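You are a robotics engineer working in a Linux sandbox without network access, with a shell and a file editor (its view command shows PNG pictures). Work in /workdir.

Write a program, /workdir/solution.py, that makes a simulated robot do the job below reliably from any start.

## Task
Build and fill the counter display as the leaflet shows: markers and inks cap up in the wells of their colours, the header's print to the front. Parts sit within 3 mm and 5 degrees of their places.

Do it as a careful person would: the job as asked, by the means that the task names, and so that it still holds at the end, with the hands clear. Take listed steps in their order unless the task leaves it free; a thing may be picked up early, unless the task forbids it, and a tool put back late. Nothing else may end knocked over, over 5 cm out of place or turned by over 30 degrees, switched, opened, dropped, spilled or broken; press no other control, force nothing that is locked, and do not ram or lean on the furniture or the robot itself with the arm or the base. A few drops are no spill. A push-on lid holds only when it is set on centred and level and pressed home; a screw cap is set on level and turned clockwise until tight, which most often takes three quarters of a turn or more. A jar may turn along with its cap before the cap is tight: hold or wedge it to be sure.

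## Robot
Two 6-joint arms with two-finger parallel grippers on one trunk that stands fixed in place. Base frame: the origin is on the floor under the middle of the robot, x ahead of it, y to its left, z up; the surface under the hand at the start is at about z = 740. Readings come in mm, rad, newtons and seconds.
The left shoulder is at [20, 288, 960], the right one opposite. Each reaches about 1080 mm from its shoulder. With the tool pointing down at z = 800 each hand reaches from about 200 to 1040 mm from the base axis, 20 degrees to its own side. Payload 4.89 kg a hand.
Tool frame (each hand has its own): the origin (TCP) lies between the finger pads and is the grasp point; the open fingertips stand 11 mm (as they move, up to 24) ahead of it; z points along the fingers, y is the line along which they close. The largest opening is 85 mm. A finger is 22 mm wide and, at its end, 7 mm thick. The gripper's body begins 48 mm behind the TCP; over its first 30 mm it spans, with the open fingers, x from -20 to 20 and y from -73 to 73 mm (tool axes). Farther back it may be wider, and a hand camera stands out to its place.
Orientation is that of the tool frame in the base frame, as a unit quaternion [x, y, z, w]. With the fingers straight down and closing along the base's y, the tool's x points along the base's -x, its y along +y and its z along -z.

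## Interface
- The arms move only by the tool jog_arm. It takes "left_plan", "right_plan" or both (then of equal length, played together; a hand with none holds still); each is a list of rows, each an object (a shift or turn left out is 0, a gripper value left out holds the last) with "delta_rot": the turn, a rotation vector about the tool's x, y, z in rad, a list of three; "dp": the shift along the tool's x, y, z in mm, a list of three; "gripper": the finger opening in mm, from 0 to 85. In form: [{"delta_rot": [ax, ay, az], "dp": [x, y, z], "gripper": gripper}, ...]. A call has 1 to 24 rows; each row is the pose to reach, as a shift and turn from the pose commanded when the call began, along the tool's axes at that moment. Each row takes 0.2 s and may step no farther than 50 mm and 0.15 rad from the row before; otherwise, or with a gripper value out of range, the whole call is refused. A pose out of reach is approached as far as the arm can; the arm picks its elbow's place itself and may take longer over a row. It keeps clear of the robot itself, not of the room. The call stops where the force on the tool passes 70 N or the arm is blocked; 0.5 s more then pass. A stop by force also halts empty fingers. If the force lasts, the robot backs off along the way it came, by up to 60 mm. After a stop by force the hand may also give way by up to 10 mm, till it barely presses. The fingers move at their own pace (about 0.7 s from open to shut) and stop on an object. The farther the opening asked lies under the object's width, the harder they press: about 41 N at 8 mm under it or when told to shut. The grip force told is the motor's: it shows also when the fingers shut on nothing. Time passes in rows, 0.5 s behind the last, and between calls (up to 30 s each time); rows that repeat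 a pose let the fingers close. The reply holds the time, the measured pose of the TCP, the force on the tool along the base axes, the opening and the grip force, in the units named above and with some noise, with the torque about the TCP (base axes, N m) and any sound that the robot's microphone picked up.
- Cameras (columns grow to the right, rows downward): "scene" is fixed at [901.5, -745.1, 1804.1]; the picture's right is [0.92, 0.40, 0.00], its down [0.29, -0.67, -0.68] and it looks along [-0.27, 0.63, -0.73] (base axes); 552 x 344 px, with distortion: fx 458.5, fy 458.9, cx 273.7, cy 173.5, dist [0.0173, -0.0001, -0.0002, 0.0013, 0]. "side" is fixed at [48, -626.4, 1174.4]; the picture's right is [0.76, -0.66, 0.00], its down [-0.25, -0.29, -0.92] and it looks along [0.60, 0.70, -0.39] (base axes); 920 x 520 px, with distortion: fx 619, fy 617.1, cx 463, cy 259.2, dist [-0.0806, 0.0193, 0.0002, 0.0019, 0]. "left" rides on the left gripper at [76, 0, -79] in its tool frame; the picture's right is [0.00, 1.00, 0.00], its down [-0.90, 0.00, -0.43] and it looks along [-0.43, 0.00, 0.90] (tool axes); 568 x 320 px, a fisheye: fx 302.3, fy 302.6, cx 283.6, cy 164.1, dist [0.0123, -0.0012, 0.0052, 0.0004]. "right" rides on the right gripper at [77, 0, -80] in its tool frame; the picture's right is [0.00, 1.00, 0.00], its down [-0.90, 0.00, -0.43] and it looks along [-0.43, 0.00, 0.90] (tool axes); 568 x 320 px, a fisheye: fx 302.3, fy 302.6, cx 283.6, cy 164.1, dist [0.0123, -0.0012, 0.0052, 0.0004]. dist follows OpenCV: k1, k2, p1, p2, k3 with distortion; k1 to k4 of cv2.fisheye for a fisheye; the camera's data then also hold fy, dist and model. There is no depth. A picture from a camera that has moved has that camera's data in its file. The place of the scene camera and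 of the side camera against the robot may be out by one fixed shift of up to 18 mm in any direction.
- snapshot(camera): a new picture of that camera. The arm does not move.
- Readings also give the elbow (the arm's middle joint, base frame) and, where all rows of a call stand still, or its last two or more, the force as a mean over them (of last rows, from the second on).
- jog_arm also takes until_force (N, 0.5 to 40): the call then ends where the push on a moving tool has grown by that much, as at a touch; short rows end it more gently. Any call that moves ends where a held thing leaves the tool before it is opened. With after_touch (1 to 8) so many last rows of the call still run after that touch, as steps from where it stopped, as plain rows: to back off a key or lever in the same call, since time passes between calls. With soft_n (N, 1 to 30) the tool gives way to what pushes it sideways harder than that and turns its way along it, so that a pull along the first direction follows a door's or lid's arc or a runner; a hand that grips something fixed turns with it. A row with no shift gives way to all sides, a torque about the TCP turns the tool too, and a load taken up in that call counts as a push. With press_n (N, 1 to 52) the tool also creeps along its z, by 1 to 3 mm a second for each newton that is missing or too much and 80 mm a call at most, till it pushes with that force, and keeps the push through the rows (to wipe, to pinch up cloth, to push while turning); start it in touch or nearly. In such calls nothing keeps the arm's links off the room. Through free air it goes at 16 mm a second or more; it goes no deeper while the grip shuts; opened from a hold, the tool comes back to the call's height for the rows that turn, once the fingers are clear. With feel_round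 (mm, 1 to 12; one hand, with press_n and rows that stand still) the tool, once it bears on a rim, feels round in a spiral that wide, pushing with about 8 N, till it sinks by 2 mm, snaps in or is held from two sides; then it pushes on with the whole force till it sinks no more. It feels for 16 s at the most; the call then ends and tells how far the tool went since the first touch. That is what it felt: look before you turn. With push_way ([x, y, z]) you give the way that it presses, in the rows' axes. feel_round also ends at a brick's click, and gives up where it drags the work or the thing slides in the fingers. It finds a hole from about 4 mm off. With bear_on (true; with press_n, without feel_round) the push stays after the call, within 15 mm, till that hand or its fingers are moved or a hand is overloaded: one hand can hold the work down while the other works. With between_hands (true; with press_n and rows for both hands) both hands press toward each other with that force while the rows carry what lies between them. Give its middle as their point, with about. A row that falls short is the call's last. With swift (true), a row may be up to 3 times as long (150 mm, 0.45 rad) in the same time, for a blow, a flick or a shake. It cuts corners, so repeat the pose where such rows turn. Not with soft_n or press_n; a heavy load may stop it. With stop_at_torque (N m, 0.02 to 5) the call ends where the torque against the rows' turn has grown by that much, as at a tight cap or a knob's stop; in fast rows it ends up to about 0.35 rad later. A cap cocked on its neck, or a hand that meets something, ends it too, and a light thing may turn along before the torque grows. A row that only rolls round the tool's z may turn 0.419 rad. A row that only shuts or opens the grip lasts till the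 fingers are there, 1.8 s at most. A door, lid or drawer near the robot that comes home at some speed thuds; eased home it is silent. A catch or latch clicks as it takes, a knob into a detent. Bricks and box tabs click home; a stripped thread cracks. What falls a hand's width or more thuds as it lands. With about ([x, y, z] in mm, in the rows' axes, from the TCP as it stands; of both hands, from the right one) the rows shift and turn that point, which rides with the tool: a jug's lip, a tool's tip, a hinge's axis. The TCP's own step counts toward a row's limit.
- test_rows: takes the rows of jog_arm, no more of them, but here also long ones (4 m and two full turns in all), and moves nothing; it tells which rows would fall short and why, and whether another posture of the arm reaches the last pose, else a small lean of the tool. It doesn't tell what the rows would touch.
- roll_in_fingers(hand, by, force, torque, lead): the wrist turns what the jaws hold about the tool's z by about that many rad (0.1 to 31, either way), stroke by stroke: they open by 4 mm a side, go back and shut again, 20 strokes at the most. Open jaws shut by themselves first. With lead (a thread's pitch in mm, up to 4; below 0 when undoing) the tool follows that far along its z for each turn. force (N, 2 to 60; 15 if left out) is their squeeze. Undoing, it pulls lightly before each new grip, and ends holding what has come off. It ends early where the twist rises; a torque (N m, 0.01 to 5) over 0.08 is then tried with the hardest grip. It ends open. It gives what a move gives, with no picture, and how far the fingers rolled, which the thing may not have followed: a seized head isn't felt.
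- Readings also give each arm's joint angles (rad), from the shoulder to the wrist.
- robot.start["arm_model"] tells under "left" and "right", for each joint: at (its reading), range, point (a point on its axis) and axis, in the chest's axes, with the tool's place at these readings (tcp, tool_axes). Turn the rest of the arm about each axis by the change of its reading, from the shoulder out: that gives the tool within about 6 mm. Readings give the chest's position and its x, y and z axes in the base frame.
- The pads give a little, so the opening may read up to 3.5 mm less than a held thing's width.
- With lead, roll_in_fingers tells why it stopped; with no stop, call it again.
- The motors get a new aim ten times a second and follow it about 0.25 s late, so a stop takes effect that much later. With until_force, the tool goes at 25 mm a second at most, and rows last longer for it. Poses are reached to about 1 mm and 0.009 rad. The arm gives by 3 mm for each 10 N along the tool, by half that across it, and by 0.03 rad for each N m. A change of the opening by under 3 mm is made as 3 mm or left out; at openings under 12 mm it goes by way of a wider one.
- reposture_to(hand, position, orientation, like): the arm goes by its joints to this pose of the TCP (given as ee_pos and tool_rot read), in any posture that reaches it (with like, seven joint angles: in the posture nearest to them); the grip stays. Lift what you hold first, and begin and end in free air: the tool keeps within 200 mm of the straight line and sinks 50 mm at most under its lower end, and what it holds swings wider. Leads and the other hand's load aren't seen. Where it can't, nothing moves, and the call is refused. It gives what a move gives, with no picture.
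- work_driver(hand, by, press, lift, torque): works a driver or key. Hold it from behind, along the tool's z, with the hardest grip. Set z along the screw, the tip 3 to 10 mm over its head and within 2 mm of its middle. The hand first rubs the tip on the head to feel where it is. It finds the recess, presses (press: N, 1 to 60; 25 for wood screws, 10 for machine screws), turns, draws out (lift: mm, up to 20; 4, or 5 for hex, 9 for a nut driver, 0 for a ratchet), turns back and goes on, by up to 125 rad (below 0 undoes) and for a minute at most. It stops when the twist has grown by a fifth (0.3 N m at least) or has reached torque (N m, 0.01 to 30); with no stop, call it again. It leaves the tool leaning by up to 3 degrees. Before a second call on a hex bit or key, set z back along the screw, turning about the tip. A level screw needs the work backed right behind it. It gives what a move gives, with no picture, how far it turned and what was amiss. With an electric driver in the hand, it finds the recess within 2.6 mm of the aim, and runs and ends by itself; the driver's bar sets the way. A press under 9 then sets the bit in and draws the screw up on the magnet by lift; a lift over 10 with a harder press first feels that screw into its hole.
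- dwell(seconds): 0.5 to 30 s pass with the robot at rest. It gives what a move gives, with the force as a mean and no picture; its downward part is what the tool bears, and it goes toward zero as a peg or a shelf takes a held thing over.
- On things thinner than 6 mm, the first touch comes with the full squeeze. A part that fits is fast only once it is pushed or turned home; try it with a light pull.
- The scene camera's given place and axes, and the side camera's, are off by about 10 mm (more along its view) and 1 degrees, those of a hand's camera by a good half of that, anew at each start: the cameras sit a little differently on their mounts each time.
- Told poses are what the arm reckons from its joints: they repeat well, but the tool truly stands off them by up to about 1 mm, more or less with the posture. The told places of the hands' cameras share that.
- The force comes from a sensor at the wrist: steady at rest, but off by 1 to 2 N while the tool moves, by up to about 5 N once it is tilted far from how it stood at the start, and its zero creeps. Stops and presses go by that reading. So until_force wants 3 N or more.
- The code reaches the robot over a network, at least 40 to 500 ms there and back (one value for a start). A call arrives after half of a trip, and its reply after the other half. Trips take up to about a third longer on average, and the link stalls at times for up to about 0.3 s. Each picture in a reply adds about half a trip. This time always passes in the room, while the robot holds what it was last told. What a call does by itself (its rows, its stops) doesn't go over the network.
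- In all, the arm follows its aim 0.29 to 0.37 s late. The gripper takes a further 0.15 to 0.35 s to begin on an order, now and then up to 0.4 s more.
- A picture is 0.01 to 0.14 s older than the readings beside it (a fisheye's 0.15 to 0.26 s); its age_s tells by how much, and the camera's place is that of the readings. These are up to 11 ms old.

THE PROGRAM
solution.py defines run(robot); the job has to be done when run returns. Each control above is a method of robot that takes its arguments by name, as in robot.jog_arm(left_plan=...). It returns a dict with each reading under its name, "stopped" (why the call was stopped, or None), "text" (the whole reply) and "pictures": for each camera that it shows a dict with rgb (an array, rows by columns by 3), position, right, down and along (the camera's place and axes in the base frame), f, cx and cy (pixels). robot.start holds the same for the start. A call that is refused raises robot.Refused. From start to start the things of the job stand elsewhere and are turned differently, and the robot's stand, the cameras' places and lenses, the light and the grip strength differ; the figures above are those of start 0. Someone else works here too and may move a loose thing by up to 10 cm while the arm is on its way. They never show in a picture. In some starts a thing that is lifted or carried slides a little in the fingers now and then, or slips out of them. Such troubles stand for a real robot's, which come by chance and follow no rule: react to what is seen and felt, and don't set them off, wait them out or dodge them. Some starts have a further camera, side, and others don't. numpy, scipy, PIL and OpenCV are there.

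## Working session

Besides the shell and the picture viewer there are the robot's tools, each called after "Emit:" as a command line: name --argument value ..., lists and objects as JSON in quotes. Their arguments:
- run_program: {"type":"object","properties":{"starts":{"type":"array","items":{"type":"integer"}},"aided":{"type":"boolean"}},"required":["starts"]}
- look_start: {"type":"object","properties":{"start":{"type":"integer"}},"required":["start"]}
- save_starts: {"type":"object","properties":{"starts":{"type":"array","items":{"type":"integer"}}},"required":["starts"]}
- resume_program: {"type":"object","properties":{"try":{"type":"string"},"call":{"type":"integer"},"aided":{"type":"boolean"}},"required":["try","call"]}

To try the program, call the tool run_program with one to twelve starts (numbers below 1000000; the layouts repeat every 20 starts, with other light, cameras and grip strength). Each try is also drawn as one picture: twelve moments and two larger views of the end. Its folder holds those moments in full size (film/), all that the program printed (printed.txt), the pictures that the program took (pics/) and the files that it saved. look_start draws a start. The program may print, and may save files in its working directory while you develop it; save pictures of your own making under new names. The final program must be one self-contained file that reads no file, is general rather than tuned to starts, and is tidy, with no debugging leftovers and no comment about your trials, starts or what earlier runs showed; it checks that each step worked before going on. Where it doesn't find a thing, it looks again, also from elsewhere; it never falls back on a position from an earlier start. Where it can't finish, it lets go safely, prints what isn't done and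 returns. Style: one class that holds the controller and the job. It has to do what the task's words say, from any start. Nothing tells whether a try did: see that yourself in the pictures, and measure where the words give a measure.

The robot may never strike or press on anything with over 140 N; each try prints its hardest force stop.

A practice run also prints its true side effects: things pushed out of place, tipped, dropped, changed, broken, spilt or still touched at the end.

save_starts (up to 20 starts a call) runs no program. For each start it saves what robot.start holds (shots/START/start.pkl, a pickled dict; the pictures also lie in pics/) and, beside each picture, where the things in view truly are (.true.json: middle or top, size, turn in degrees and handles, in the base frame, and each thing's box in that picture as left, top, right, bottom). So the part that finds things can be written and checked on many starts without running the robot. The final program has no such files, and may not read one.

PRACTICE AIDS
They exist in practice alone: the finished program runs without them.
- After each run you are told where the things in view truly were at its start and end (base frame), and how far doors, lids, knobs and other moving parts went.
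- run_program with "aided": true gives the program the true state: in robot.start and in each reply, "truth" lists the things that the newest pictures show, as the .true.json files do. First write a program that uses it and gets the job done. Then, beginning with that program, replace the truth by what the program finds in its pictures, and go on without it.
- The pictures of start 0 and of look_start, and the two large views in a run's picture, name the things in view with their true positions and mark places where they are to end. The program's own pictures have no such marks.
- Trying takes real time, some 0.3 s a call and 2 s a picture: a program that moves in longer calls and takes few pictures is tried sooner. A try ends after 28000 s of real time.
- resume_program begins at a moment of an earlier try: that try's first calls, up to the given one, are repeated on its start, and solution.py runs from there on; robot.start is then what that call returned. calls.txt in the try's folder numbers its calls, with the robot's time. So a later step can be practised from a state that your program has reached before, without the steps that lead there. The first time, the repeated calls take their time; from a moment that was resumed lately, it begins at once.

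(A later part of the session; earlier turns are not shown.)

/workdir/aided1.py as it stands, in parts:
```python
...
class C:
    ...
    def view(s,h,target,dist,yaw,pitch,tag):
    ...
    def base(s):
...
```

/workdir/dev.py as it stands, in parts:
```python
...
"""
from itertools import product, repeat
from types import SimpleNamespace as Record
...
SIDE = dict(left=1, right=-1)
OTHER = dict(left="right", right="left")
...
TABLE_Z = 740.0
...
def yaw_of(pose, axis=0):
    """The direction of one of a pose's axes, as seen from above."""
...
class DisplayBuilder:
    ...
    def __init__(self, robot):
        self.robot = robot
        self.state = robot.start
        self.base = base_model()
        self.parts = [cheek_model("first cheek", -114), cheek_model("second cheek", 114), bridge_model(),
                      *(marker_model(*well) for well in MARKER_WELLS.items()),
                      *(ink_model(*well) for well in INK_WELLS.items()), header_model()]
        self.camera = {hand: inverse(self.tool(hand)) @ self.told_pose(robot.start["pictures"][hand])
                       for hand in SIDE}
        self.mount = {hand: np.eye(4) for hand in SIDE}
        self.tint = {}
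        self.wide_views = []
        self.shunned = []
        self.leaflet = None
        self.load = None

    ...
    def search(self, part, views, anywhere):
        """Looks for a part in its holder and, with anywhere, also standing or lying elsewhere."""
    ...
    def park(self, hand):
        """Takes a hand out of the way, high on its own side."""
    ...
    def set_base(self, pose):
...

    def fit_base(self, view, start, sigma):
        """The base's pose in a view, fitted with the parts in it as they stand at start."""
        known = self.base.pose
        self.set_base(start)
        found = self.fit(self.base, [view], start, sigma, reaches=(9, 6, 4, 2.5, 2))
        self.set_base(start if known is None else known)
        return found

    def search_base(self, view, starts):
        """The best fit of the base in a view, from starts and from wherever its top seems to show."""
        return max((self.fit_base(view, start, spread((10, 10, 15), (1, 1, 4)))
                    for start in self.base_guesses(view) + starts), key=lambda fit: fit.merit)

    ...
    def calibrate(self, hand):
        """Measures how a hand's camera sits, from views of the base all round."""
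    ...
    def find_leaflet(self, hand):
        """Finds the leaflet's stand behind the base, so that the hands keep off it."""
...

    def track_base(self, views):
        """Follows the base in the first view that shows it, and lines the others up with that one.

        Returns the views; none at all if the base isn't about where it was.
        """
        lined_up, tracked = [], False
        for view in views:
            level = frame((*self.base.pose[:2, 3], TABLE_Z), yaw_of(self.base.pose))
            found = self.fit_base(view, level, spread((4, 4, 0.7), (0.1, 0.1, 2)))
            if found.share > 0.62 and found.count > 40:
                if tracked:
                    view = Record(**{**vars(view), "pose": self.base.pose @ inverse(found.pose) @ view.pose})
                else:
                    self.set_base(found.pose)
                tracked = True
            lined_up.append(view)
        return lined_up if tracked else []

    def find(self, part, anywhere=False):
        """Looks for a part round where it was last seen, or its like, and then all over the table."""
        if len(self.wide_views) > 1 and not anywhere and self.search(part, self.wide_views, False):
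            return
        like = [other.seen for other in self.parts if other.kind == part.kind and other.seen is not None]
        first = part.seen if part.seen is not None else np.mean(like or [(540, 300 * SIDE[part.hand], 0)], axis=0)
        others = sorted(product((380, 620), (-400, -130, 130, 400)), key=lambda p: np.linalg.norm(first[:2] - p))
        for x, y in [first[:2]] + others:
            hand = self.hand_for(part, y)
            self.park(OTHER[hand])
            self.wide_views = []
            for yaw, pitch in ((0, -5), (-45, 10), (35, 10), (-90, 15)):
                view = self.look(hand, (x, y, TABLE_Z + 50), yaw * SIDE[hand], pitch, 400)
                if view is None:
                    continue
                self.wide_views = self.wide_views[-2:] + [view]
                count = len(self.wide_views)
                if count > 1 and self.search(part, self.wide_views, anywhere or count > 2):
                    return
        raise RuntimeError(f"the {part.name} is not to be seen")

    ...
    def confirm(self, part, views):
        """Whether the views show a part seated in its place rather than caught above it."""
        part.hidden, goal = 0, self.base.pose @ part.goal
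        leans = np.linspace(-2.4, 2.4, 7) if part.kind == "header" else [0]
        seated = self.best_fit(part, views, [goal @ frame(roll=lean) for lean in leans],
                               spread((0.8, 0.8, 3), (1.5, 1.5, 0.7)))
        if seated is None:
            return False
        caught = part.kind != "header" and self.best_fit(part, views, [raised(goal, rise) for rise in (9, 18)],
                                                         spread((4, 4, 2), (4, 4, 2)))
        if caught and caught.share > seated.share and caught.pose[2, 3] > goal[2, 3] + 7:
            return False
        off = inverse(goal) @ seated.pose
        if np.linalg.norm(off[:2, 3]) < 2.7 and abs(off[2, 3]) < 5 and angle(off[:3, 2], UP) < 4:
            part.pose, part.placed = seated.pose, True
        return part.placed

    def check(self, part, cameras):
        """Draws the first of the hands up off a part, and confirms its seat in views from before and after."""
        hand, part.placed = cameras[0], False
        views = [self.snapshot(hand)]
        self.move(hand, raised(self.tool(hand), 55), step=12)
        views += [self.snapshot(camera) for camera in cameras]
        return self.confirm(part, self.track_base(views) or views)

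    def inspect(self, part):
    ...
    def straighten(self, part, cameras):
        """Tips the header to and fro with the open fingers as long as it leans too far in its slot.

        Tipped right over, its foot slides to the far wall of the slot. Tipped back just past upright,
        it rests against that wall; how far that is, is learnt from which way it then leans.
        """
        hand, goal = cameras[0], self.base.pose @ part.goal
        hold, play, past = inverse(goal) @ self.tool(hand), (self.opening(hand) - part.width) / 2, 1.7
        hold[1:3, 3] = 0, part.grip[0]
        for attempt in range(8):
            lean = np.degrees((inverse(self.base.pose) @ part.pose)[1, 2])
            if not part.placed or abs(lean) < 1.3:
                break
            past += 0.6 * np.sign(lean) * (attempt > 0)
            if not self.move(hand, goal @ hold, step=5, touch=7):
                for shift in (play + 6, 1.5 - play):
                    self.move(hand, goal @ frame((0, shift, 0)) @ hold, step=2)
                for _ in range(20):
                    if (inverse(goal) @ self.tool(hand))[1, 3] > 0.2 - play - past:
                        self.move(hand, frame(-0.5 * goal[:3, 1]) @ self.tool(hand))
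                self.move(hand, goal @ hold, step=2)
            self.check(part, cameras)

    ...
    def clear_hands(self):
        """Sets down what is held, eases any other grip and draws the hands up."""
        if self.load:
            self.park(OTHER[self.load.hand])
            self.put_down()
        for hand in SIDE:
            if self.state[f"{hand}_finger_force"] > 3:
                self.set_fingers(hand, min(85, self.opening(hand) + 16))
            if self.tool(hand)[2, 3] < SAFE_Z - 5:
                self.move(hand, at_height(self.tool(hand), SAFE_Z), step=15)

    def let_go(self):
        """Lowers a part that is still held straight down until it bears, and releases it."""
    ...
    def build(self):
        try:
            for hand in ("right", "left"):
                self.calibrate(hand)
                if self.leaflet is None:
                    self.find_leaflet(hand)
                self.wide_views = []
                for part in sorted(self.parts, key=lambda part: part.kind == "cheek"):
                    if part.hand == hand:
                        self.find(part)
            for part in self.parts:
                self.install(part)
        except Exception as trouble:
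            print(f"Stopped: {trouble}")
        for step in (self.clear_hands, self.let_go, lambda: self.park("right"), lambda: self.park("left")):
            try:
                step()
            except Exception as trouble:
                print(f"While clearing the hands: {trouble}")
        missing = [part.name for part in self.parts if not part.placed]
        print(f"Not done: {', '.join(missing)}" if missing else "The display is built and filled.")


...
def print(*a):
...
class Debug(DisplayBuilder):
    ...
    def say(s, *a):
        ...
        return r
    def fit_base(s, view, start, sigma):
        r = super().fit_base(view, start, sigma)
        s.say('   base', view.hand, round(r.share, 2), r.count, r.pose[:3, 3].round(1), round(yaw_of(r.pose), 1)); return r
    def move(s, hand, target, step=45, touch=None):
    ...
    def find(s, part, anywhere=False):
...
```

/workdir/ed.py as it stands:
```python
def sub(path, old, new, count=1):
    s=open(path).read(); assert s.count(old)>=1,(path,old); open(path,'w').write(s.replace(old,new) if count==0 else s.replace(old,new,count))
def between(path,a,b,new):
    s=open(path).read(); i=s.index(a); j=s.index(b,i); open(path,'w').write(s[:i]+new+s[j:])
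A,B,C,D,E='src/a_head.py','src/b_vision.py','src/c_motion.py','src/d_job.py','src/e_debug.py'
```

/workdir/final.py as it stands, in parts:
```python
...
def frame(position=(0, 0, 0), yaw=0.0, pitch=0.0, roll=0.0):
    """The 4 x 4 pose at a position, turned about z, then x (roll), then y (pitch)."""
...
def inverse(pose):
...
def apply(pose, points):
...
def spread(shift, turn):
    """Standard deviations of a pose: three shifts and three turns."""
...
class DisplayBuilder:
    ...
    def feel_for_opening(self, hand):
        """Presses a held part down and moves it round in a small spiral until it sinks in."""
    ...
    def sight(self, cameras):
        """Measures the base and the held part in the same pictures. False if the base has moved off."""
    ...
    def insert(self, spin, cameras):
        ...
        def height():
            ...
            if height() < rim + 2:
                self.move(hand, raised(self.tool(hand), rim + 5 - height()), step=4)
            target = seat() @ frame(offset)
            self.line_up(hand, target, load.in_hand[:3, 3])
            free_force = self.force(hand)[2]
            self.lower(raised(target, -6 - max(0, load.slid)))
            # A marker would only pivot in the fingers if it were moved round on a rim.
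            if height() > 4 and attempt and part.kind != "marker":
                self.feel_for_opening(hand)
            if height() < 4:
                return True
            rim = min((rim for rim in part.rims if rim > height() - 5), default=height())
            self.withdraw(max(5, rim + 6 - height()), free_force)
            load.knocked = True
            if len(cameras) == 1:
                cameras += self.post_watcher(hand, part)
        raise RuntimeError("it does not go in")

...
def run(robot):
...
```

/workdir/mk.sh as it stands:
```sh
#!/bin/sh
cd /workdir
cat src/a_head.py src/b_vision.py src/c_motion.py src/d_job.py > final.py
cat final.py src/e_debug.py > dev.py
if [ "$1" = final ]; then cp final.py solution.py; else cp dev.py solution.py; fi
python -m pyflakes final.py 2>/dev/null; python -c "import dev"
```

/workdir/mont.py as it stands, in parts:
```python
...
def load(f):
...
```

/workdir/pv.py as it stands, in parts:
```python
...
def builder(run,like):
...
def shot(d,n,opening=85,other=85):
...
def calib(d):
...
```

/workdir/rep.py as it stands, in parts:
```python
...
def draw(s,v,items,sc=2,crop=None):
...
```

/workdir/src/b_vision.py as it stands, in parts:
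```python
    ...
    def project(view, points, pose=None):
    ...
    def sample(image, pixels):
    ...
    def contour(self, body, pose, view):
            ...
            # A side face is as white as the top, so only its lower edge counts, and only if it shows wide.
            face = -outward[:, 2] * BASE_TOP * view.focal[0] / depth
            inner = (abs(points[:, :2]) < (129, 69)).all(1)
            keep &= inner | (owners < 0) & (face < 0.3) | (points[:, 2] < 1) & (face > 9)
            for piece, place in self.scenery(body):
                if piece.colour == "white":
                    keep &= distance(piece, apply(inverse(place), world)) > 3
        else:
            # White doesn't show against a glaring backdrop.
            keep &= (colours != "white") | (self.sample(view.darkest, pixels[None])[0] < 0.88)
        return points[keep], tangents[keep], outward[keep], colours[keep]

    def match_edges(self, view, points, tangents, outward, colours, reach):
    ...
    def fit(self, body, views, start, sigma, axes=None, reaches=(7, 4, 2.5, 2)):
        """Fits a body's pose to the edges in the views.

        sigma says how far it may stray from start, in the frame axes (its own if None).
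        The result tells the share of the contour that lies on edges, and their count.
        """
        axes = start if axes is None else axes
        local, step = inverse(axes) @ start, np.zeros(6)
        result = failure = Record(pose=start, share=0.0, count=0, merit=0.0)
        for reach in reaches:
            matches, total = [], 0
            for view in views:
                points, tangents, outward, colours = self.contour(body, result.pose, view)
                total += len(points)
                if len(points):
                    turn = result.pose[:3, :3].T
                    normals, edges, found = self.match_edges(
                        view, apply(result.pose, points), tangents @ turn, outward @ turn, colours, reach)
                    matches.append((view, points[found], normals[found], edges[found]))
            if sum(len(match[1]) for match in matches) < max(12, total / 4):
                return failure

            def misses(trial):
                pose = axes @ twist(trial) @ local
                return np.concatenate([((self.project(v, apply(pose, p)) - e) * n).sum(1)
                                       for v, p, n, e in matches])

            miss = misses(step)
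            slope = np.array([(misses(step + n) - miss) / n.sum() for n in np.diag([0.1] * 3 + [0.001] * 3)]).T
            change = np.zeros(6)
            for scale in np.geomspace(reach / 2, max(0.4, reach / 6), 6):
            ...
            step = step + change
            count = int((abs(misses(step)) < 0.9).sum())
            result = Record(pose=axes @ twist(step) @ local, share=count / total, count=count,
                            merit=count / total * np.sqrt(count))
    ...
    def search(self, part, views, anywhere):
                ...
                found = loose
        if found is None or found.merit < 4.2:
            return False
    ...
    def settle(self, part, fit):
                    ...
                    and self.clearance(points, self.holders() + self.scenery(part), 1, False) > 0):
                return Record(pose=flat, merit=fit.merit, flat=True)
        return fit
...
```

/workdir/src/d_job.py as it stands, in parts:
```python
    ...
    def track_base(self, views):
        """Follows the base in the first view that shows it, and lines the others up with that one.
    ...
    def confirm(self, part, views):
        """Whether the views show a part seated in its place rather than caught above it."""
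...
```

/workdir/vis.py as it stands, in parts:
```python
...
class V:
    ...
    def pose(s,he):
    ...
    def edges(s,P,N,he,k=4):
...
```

View /workdir/m.png

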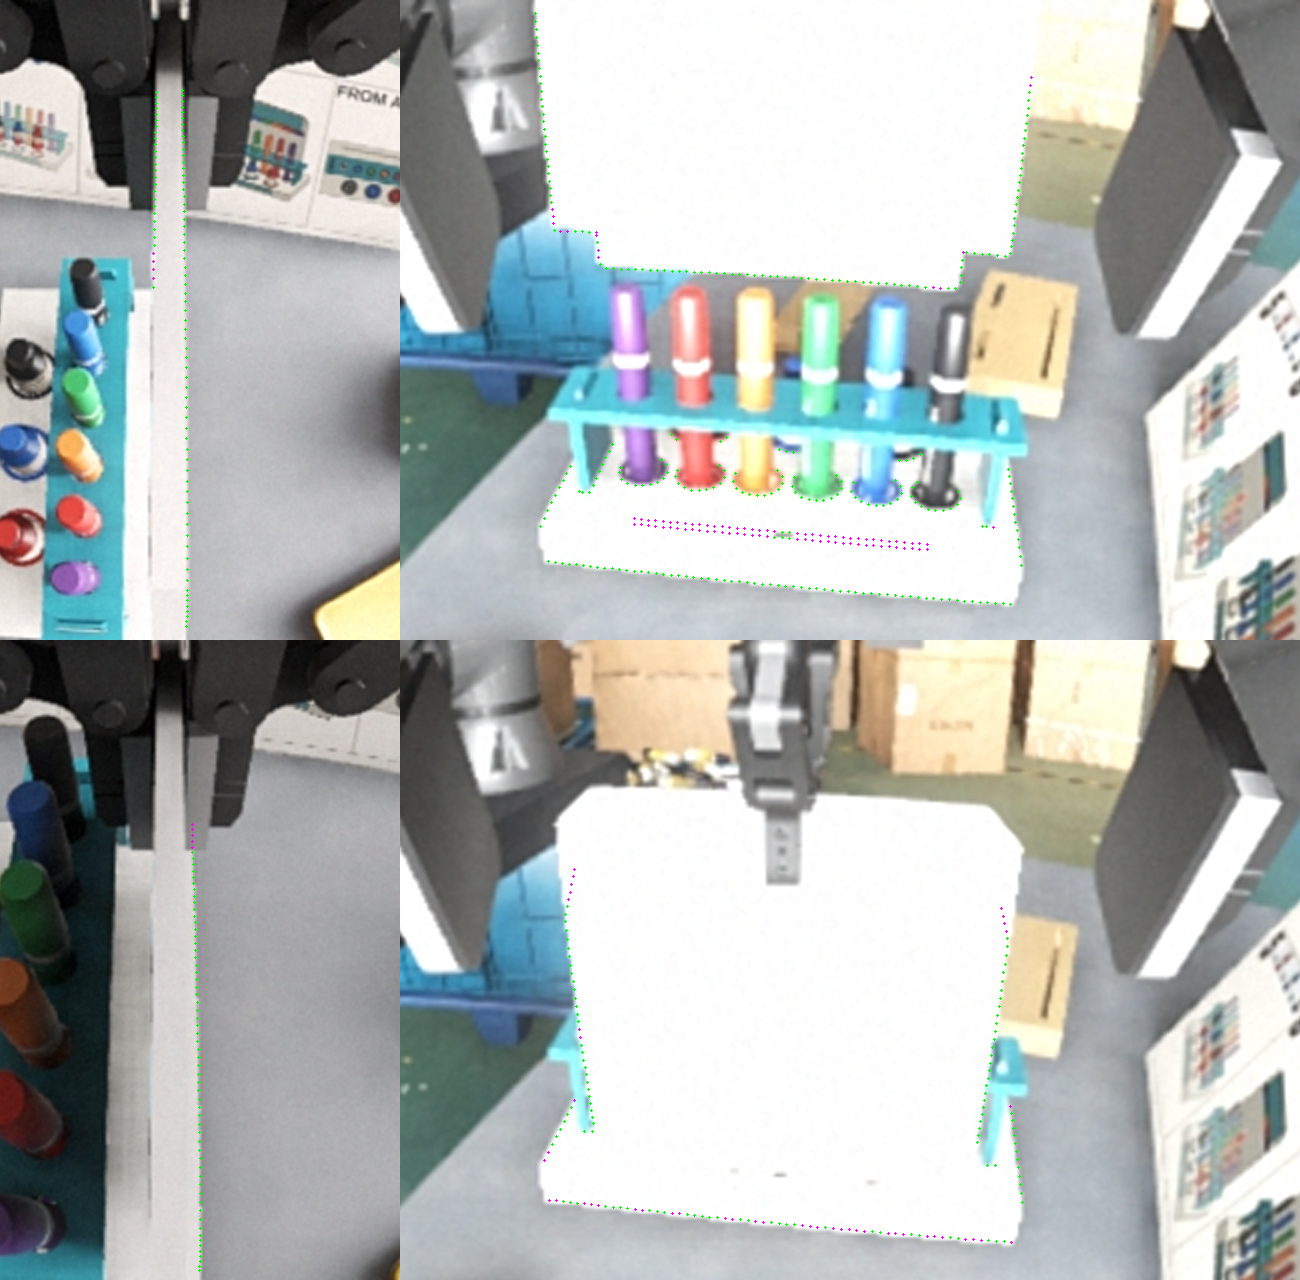

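```bash
cd /workdir; python - <<'EOF'
from ed import *
sub(B,'''        else:
            # White doesn't show against a glaring backdrop.
            keep &= (colours != "white") | (self.sample(view.darkest, pixels[None])[0] < 0.88)
''','')
sub(B,'''        The result tells the share of the contour that lies on edges, and their count.
''','''        The result tells the count of contour points that lie on edges, and their share. White ones
        lost in glare are left out of that share, but not out of the merit by which fits are compared.
''')
sub(B,"            matches, total = [], 0\n","            matches, total, glaring = [], 0, 0\n")
sub(B,'''                    matches.append((view, points[found], normals[found], edges[found]))
            if sum(len(match[1]) for match in matches) < max(12, total / 4):''','''                    matches.append((view, points[found], normals[found], edges[found]))
                    darkest = self.sample(view.darkest, self.project(view, apply(result.pose, points))[None])[0]
                    glaring += (~found & (colours == "white") & (darkest > 0.88)).sum()
            if sum(len(match[1]) for match in matches) < max(12, (total - glaring) / 4):''')
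sub(B,"share=count / total, count=count,","share=count / (total - glaring), count=count,")
sub(B,"        if found is None or found.merit < 4.2:","        if found is None or found.share * np.sqrt(found.count) < 4.2:")
sub(B,"                return Record(pose=flat, merit=fit.merit, flat=True)","                return Record(**{**vars(fit), \"pose\": flat, \"flat\": True})")
EOF
./mk.sh; python u3.py | grep -v "^\["
cat > u4.py <<'EOF'
from pv import *
d=builder('032_start2001','033_start2001'); calib(d); H=d.parts[-1]; H.hidden=0; ims=[]; d.lines=[]
for a,b,c in ((624,626,627),(641,643,644)):
    V=[shot(d,a,34),shot(d,b,34),shot(d,c,85,34)]; H.placed=False
    V=d.track_base(V); print(d.confirm(H,V)); o=inverse(d.base.pose@H.goal)@H.pose; print(o[:3,3],o[:2,2]*57)
    goal=d.base.pose@H.goal
    for lean in np.linspace(-2.4,2.4,7):
        f=d.fit(H,V,goal@frame(roll=lean),spread((0.8, 0.8, 3), (1.5, 1.5, 0.7)),frame(goal[:3,3])); o=inverse(goal)@f.pose; print('  ',round(-lean,1),round(f.share,2),f.count,o[:3,3],round(o[1,2]*57,2))
    ims.append(np.hstack([draw(d,v,[(H,H.pose)],2,c) for v,c in zip(V,((220,0,350,320),(220,0,350,320),(130,0,480,320)))]))
print('\n'.join(l for l in d.lines if 'base' in l)); cv2.imwrite('m.png',np.vstack(ims))
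EOF
python u4.py
```

```text
right 6 0.17 [588.93 -49.71 740.35] -167.48826396102714
left 6 0.29 [589.63 -48.15 739.87] -167.42125924088865
(np.float64(0.9013452914798207), 201) 0.6545037649017331 [  1.42   2.37 168.62] [-0.03 -0.62]
(np.float64(0.89375), 143) 0.060117395515476346 [-1.71  0.04 24.18] [0.33 0.2 ]
right 6 0.33 [459.16 -66.99 739.32] 91.26099920103492
left 6 0.23 [458.18 -67.38 739.17] 91.038269766065
True
[-0.1   0.21  0.5 ] [-0.03 -2.25]
   2.4 0.16 58 [-0.23 -0.12  6.11] 2.3
   1.6 0.31 113 [-0.2  -0.35  4.83] 1.4
   0.8 0.37 110 [-0.18 -0.21  4.16] 0.94
   -0.0 0.29 76 [-0.17 -0.16  3.13] 0.18
   -0.8 0.27 86 [-0.1  -0.23  2.34] -0.64
   -1.6 0.72 275 [-0.1   0.17  0.54] -2.23
   -2.4 0.73 277 [-0.1   0.21  0.5 ] -2.25
True
[ 0.4   0.29 -1.25] [0.57 0.97]
   2.4 0.44 173 [ 0.32  0.03 -0.08] 1.94
   1.6 0.45 173 [ 0.31  0.08 -0.07] 1.93
   0.8 0.54 184 [ 0.4   0.29 -1.25] 0.97
   -0.0 0.36 97 [ 0.54  0.26 -2.14] 0.12
   -0.8 0.31 96 [ 0.37  0.36 -3.54] -1.04
   -1.6 0.22 68 [ 0.21  0.19 -3.67] -2.03
   -2.4 0.27 95 [ 0.36  0.25 -0.21] -2.88
[1 0s]    base left 0.63 215 [458.7 -67.4 739.5] 90.9
[1 0s]    base left 0.65 216 [458.3 -67.2 739.7] 91.0
[1 0s]    base right 0.36 85 [460.3 -67.6 739.9] 91.3
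[1 0s]    base left 0.94 82 [458.5 -67.6 740. ] 91.0
[1 0s]    base left 0.68 160 [454.9 -66.9 740. ] 91.0
[1 0s]    base right 0.96 69 [460.5 -67.4 740. ] 91.6
```

View /workdir/m.png

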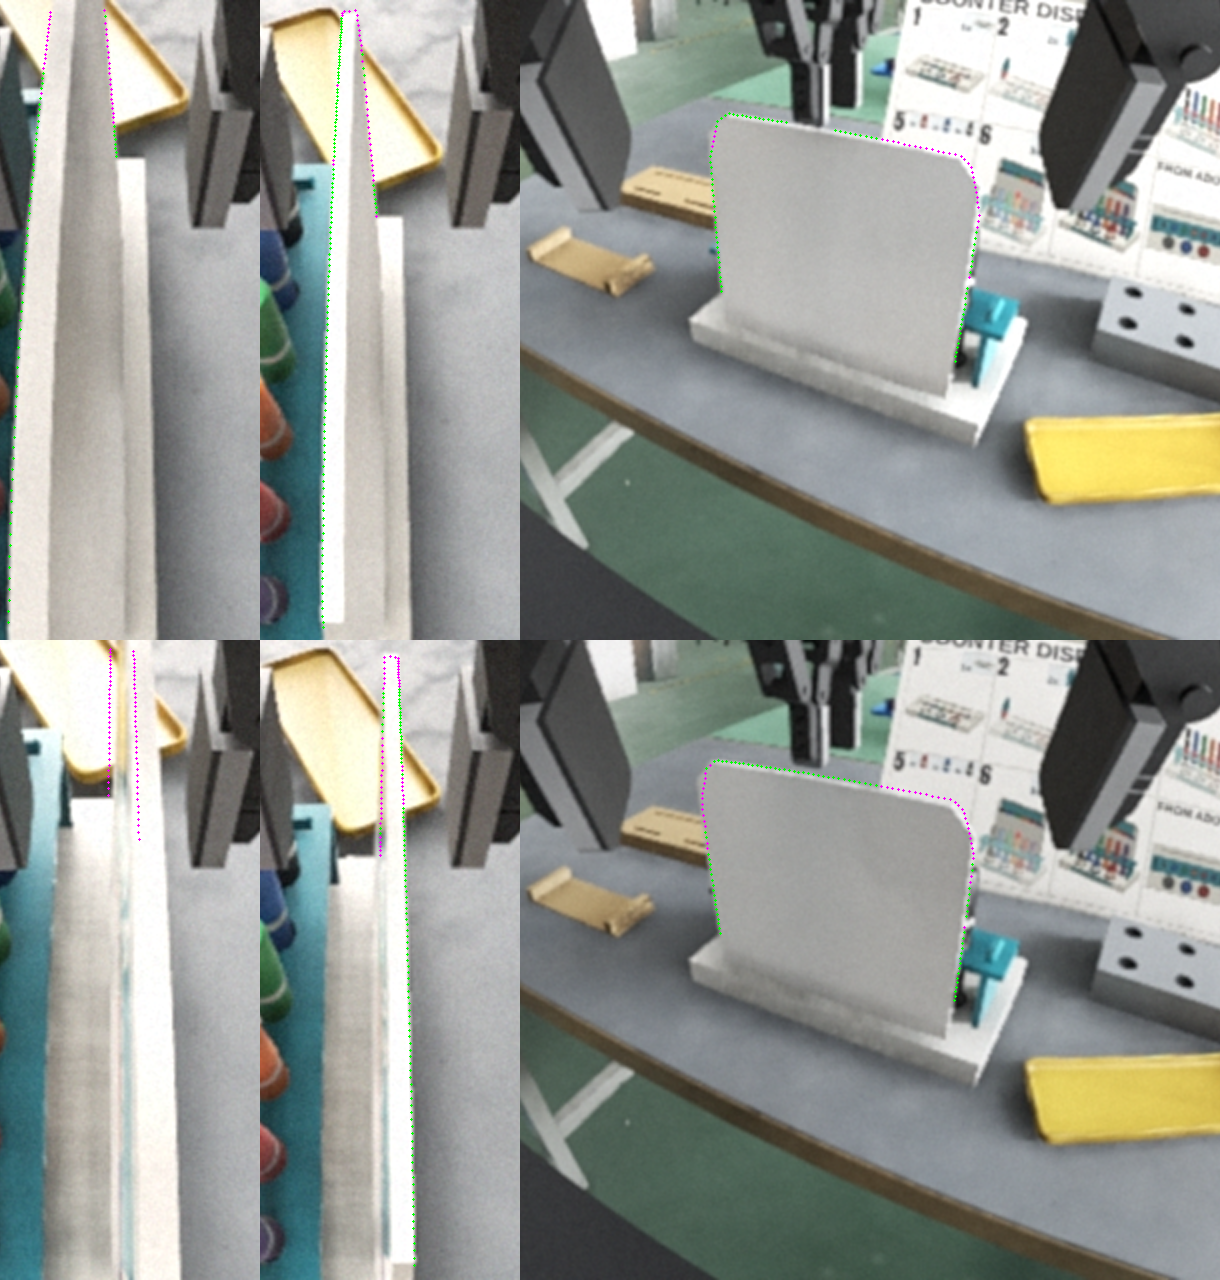

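```bash
cd /workdir; grep -h "^header tries" runs/02[5-8]*/printed.txt runs/03*/printed.txt | sed 's/header tries [0-9]//; s/lean//g; s/mm//g' | tr '\n' '|'; echo; grep -n "def header_truth" -A8 src/e_debug.py | head -3; ls -d runs/02[3-8]* | wc -l; cat hl.py | head -30
```

```text
 -2.1/-3.5 -0.8/-2.1| slid3 0.4/0.0| slid3 slid4 -0.6/-0.4| 2.1/3.5 -2.2/-3.6 -0.8/-1.6| feel-8 feel-18 -0.4/-1.4| -0.8/-1.9| slid23 slid24 -2.6/-3.6 -0.7/-1.7| slid3 slid4 2.1/3.1 -0.9/-1.9| 2.0/3.2 -2.4/-3.8 -2.3/-3.8 -2.3/-3.8 -2.3/-3.8 -0.4/-0.8| push2 2.2/3.6 -2.1/-3.1 -0.4/-0.8| push3 -2.1/-2.9 -2.0/-2.9 -2.0/-2.9 -0.4/-0.9| -0.1/0.0| -0.4/-1.4| -0.6/-0.7| -2.1/-3.0 -1.1/-1.6| slid18 -2.4/-3.6 -0.7/-0.8| -0.4/-0.2| -2.1/-3.2 -2.1/-3.2 -0.4/-1.0| -0.3/-1.6| -0.9/-1.8| -2.4/-3.6 -0.3/-0.0| -2.4/-3.0 -2.3/-3.0 -1.0/-1.0| 2.6/4.0 -2.1/-3.2 -2.1/-3.2 -2.1/-3.2 -0.9/-1.0| BASE13 -2.3/-3.1 -0.8/-1.2| BASE59 -2.0/-3.6 -2.1/-3.6 -0.8/-1.4| 2.1/3.5 1.8/2.1 -0.6/-1.5| PART49 slid6 slid8 -0.4/-1.8| PART73 slid-4 -1.0/-1.6| -1.4/-3.0 -0.5/-1.0|
129:    def header_truth(s, part):
130-        s.snapshot(part.hand); T = s.robot.truth
131-        h = [t for t in T if 'header' in t['name']]; b = [t for t in T if 'base' in t['name']]
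58
"""Header releases: sideways force and moment before opening, true offset after."""
import glob,pickle,sys,numpy as np
from scipy.spatial.transform import Rotation as R
np.set_printoptions(suppress=True,precision=2,linewidth=200)
for p in sorted(sum([glob.glob(f'runs/{a}*/log.pkl') for a in sys.argv[1:]],[])):
    L=pickle.load(open(p,'rb')); prev=None; free=None; truth={}
    for i,(n,kw,r) in enumerate(L):
        for t in r.get('truth',[]): truth[t['name']]=t
        if 'left_opening' not in r: continue
        if r['left_opening']<8 and r['left_ee_pos'][2]>950 and not r.get('stopped'): free=r
        if prev and prev['left_opening']<8 and r['left_opening']>12 and free and 'white display base' in truth:
            b=truth['white display base']; yaw=np.radians(b['turn'] if 'turn' in b else b['yaw']); ey=np.array([-np.sin(yaw),np.cos(yaw),0]); ex=np.array([np.cos(yaw),np.sin(yaw),0])
            T=dict(truth)
            for m in L[i:i+6]:
                for t in m[2].get('truth',[]): T[t['name']]=t
            h=T['printed header board']; off=np.array(h['centre'])-T['white display base']['centre']-56*ey
            F=np.array(prev['left_contact_force'])-free['left_contact_force']; M=np.array(prev['left_moment'])-free['left_moment']
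            F2=np.array(prev['left_contact_force'])-L[i+1][2]['left_contact_force']; M2=np.array(prev['left_moment'])-L[i+1][2]['left_moment']
            tcp=np.array(prev['left_ee_pos'])-b['centre']-56*ey; z=R.from_quat(prev['left_tool_rot']).as_matrix()[:,2]
            print(p.split('/')[1],i,f"Fy {F@ey:5.1f} {F2@ey:5.1f} Fz {F[2]:5.1f} Mx {M@ex:6.2f} {M2@ex:6.2f} My {M2@ey:6.2f} tcp y {tcp@ey:5.1f} x {tcp@ex:5.1f} toollean {-57.3*z@ey:5.1f} | off y {off@ey:5.1f} x {off@ex:5.1f} tilt {h['tilt']}")
        prev=r
```

```bash
cd /workdir; python - <<'EOF'
from ed import *
sub(A,"from itertools import product, repeat","from itertools import groupby, product, repeat")
sub(D,'''    def fit_base(self, view, start, sigma):
        """The base's pose in a view, fitted with the parts in it as they stand at start."""''','''    def fit_base(self, views, start, sigma):
        """The base's pose in some views, fitted with the parts in it as they stand at start."""''')
sub(D,"found = self.fit(self.base, [view], start, sigma, reaches","found = self.fit(self.base, views, start, sigma, reaches")
sub(D,"max((self.fit_base(view, start,","max((self.fit_base([view], start,")
between(D,"    def track_base(self, views):","    def find(self",'''    def track_base(self, views):
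        """Follows the base with the first camera that shows it, and lines the other one up with that.

        Returns the views; none at all if the base isn't about where it was.
        """
        lined_up, tracked = [], False
        for _, group in groupby(views, key=lambda view: view.hand):
            group, level = list(group), frame((*self.base.pose[:2, 3], TABLE_Z), yaw_of(self.base.pose))
            found = self.fit_base(group, level, spread((4, 4, 0.7), (0.1, 0.1, 2)))
            if found.share > 0.62 and found.count > 40:
                if tracked:
                    shift = self.base.pose @ inverse(found.pose)
                    group = [Record(**{**vars(view), "pose": shift @ view.pose}) for view in group]
                else:
                    self.set_base(found.pose)
                tracked = True
            lined_up += group
        return lined_up if tracked else []

''')
sub(D,"        part.hidden, goal = 0, self.base.pose @ part.goal\n        leans","        part.hidden, part.placed, goal = 0, False, self.base.pose @ part.goal\n        leans")
sub(D,'''        return self.confirm(part, self.track_base(views) or views)
''','''        # The base fits well only once it is known what the part hides of it.
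        self.confirm(part, views)
        return self.confirm(part, self.track_base(views) or views)
''')
sub(D,"abs(lean) < 1.3:","abs(lean) < 1:")
between(D,'            for hand in ("right", "left"):\n                self.calibrate(hand)',"                self.wide_views = []\n                for part in sorted",'''            for hand in SIDE:
                self.calibrate(hand)
            for hand in ("right", "left"):
                if self.leaflet is None:
                    self.park(OTHER[hand])
                    self.find_leaflet(hand)
''')
sub(E,"def fit_base(s, view, start, sigma):\n        r = super().fit_base(view, start, sigma)\n        s.say('   base', view.hand,","def fit_base(s, view, start, sigma):\n        r = super().fit_base(view, start, sigma)\n        s.say('   base', view[0].hand,")
EOF
cp dev.py dev_033.py; ./mk.sh; sed -i 's/V=d.track_base(V); print(d.confirm(H,V))/d.confirm(H,V); V=d.track_base(V); print(d.confirm(H,V))/; /for lean in/,+1d' u4.py; python u4.py
cat > u5.py <<'EOF'
from pv import *
d=builder('032_start2003','033_start2003'); calib(d); H=d.parts[-1]; P=d.parts[10]; d.parts[11].pose=None; d.parts[11].placed=False
for a,b in ((718,720),(791,793),(863,865),(934,936),(1003,1005)):
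    V=[shot(d,a,46),shot(d,b,46)]; d.lines=[]; d.confirm(P,V); print(a,d.confirm(P,d.track_base(V) or V),d.lines[-2:])
d.parts[11].pose=d.base.pose@d.parts[11].goal; H.home=frame((718,200,744),-90); d.lines=[]
for N in ((1151,1156),(1151,1156,1160),(1156,1160,1165),(1289,1294,1298),(1306,1311),(1306,1311,1315)):
    H.pose=None; V=[shot(d,n) for n in N]; r=d.search(H,V,True); print(N,r,r and (inverse(d.base.pose)@H.pose)[:3,1:],H.hidden)
print(d.lines[-12:])
cv2.imwrite('m.png',np.hstack([draw(d,v,[(H,H.pose)] if H.pose is not None else [],1) for v in V]))
EOF
python u5.py
```

```text
right 6 0.33 [459.16 -66.99 739.32] 91.26099920103492
left 6 0.23 [458.18 -67.38 739.17] 91.038269766065
True
[0.25 0.1  0.66] [ 0.23 -2.19]
True
[ 0.2  -0.16 -0.22] [0.45 2.  ]
[1 0s]    base left 0.99 388 [458.6 -67.3 739.6] 91.0
[1 0s]    base right 0.93 69 [460.5 -67.4 739.9] 91.5
[1 0s]    base left 0.99 212 [458.3 -67.2 740. ] 91.0
[1 0s]    base right 0.92 70 [460.5 -67.4 740. ] 91.6
right 6 0.17 [588.93 -49.71 740.35] -167.48826396102714
left 6 0.29 [589.63 -48.15 739.87] -167.42125924088865
718 True ['[1 0s]    confirm blue ink 1 0.74 178 ', '[1 0s]    confirm blue ink NONE 0.18 50 True ']
791 True ['[1 0s]    confirm blue ink 1 0.77 184 ', '[1 0s]    confirm blue ink NONE 0.0 0 True ']
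863 True ['[1 0s]    confirm blue ink 1 0.76 179 ', '[1 0s]    confirm blue ink NONE 0.0 0 True ']
934 True ['[1 0s]    confirm blue ink 1 0.75 181 ', '[1 0s]    confirm blue ink NONE 0.15 42 True ']
1003 True ['[1 0s]    confirm blue ink 1 0.76 172 ', '[1 0s]    confirm blue ink NONE 0.17 47 True ']
(1151, 1156) False False 0
(1151, 1156, 1160) False False 0
(1156, 1160, 1165) False False 0
(1289, 1294, 1298) False False 0
(1306, 1311) False False 0
(1306, 1311, 1315) False False 0
['[1 0s]    search header 40 0.72 23 ']
```

View /workdir/m.png

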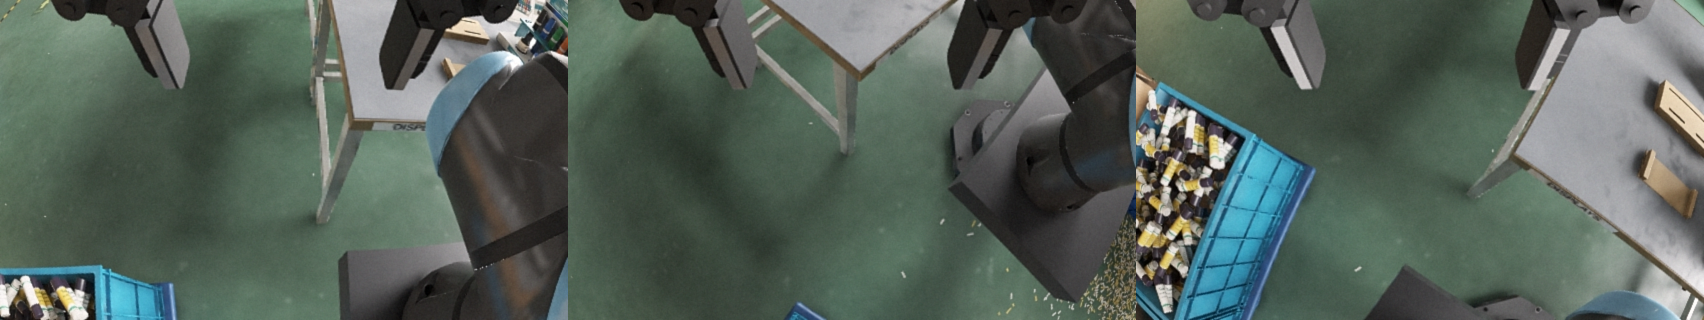

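```bash
cd /workdir; python - <<'EOF'
from ed import *
sub(D,'''                self.feel_for_opening(hand)
            if height() < 4:
''','''                self.feel_for_opening(hand)
            if height() < 4 and load.slid > 8:
                # If that slide was misjudged, the part still stands on a rim.
                self.sight(cameras)
            if height() < 4:
''')
EOF
./mk.sh; awk 'length>120' final.py; cat > weak.py <<'EOF'
"""weak.py RUN-prefix: the weakest accepted fits and the misses of each run."""
import sys,glob,re
for r in sorted(glob.glob(f'runs/{sys.argv[1]}*')):
    W={}; none=[]; last=''
    for l in open(r+'/trace.txt'):
        m=re.match(r'\[(\d+) \d+s\]\s+(follow|confirm|measure_grip|search|search_loose) (.*?) (\d+|NONE) ([\d.]+) (\d+)',l)
        if not m: continue
        key=(m[1],m[2],m[3])
        W[key]=max(W.get(key,0),0 if m[4]=='NONE' else float(m[5]))
    w=sorted(W.items(),key=lambda kv:kv[1])[:4]
    print(r[-4:],'; '.join(f'{k[0]} {k[1][:7]} {k[2]} {v}' for k,v in w if v<0.62),'loose' if any(k[1]=='search_loose' for k in W) else '')
EOF
```

```text
(no output)
```

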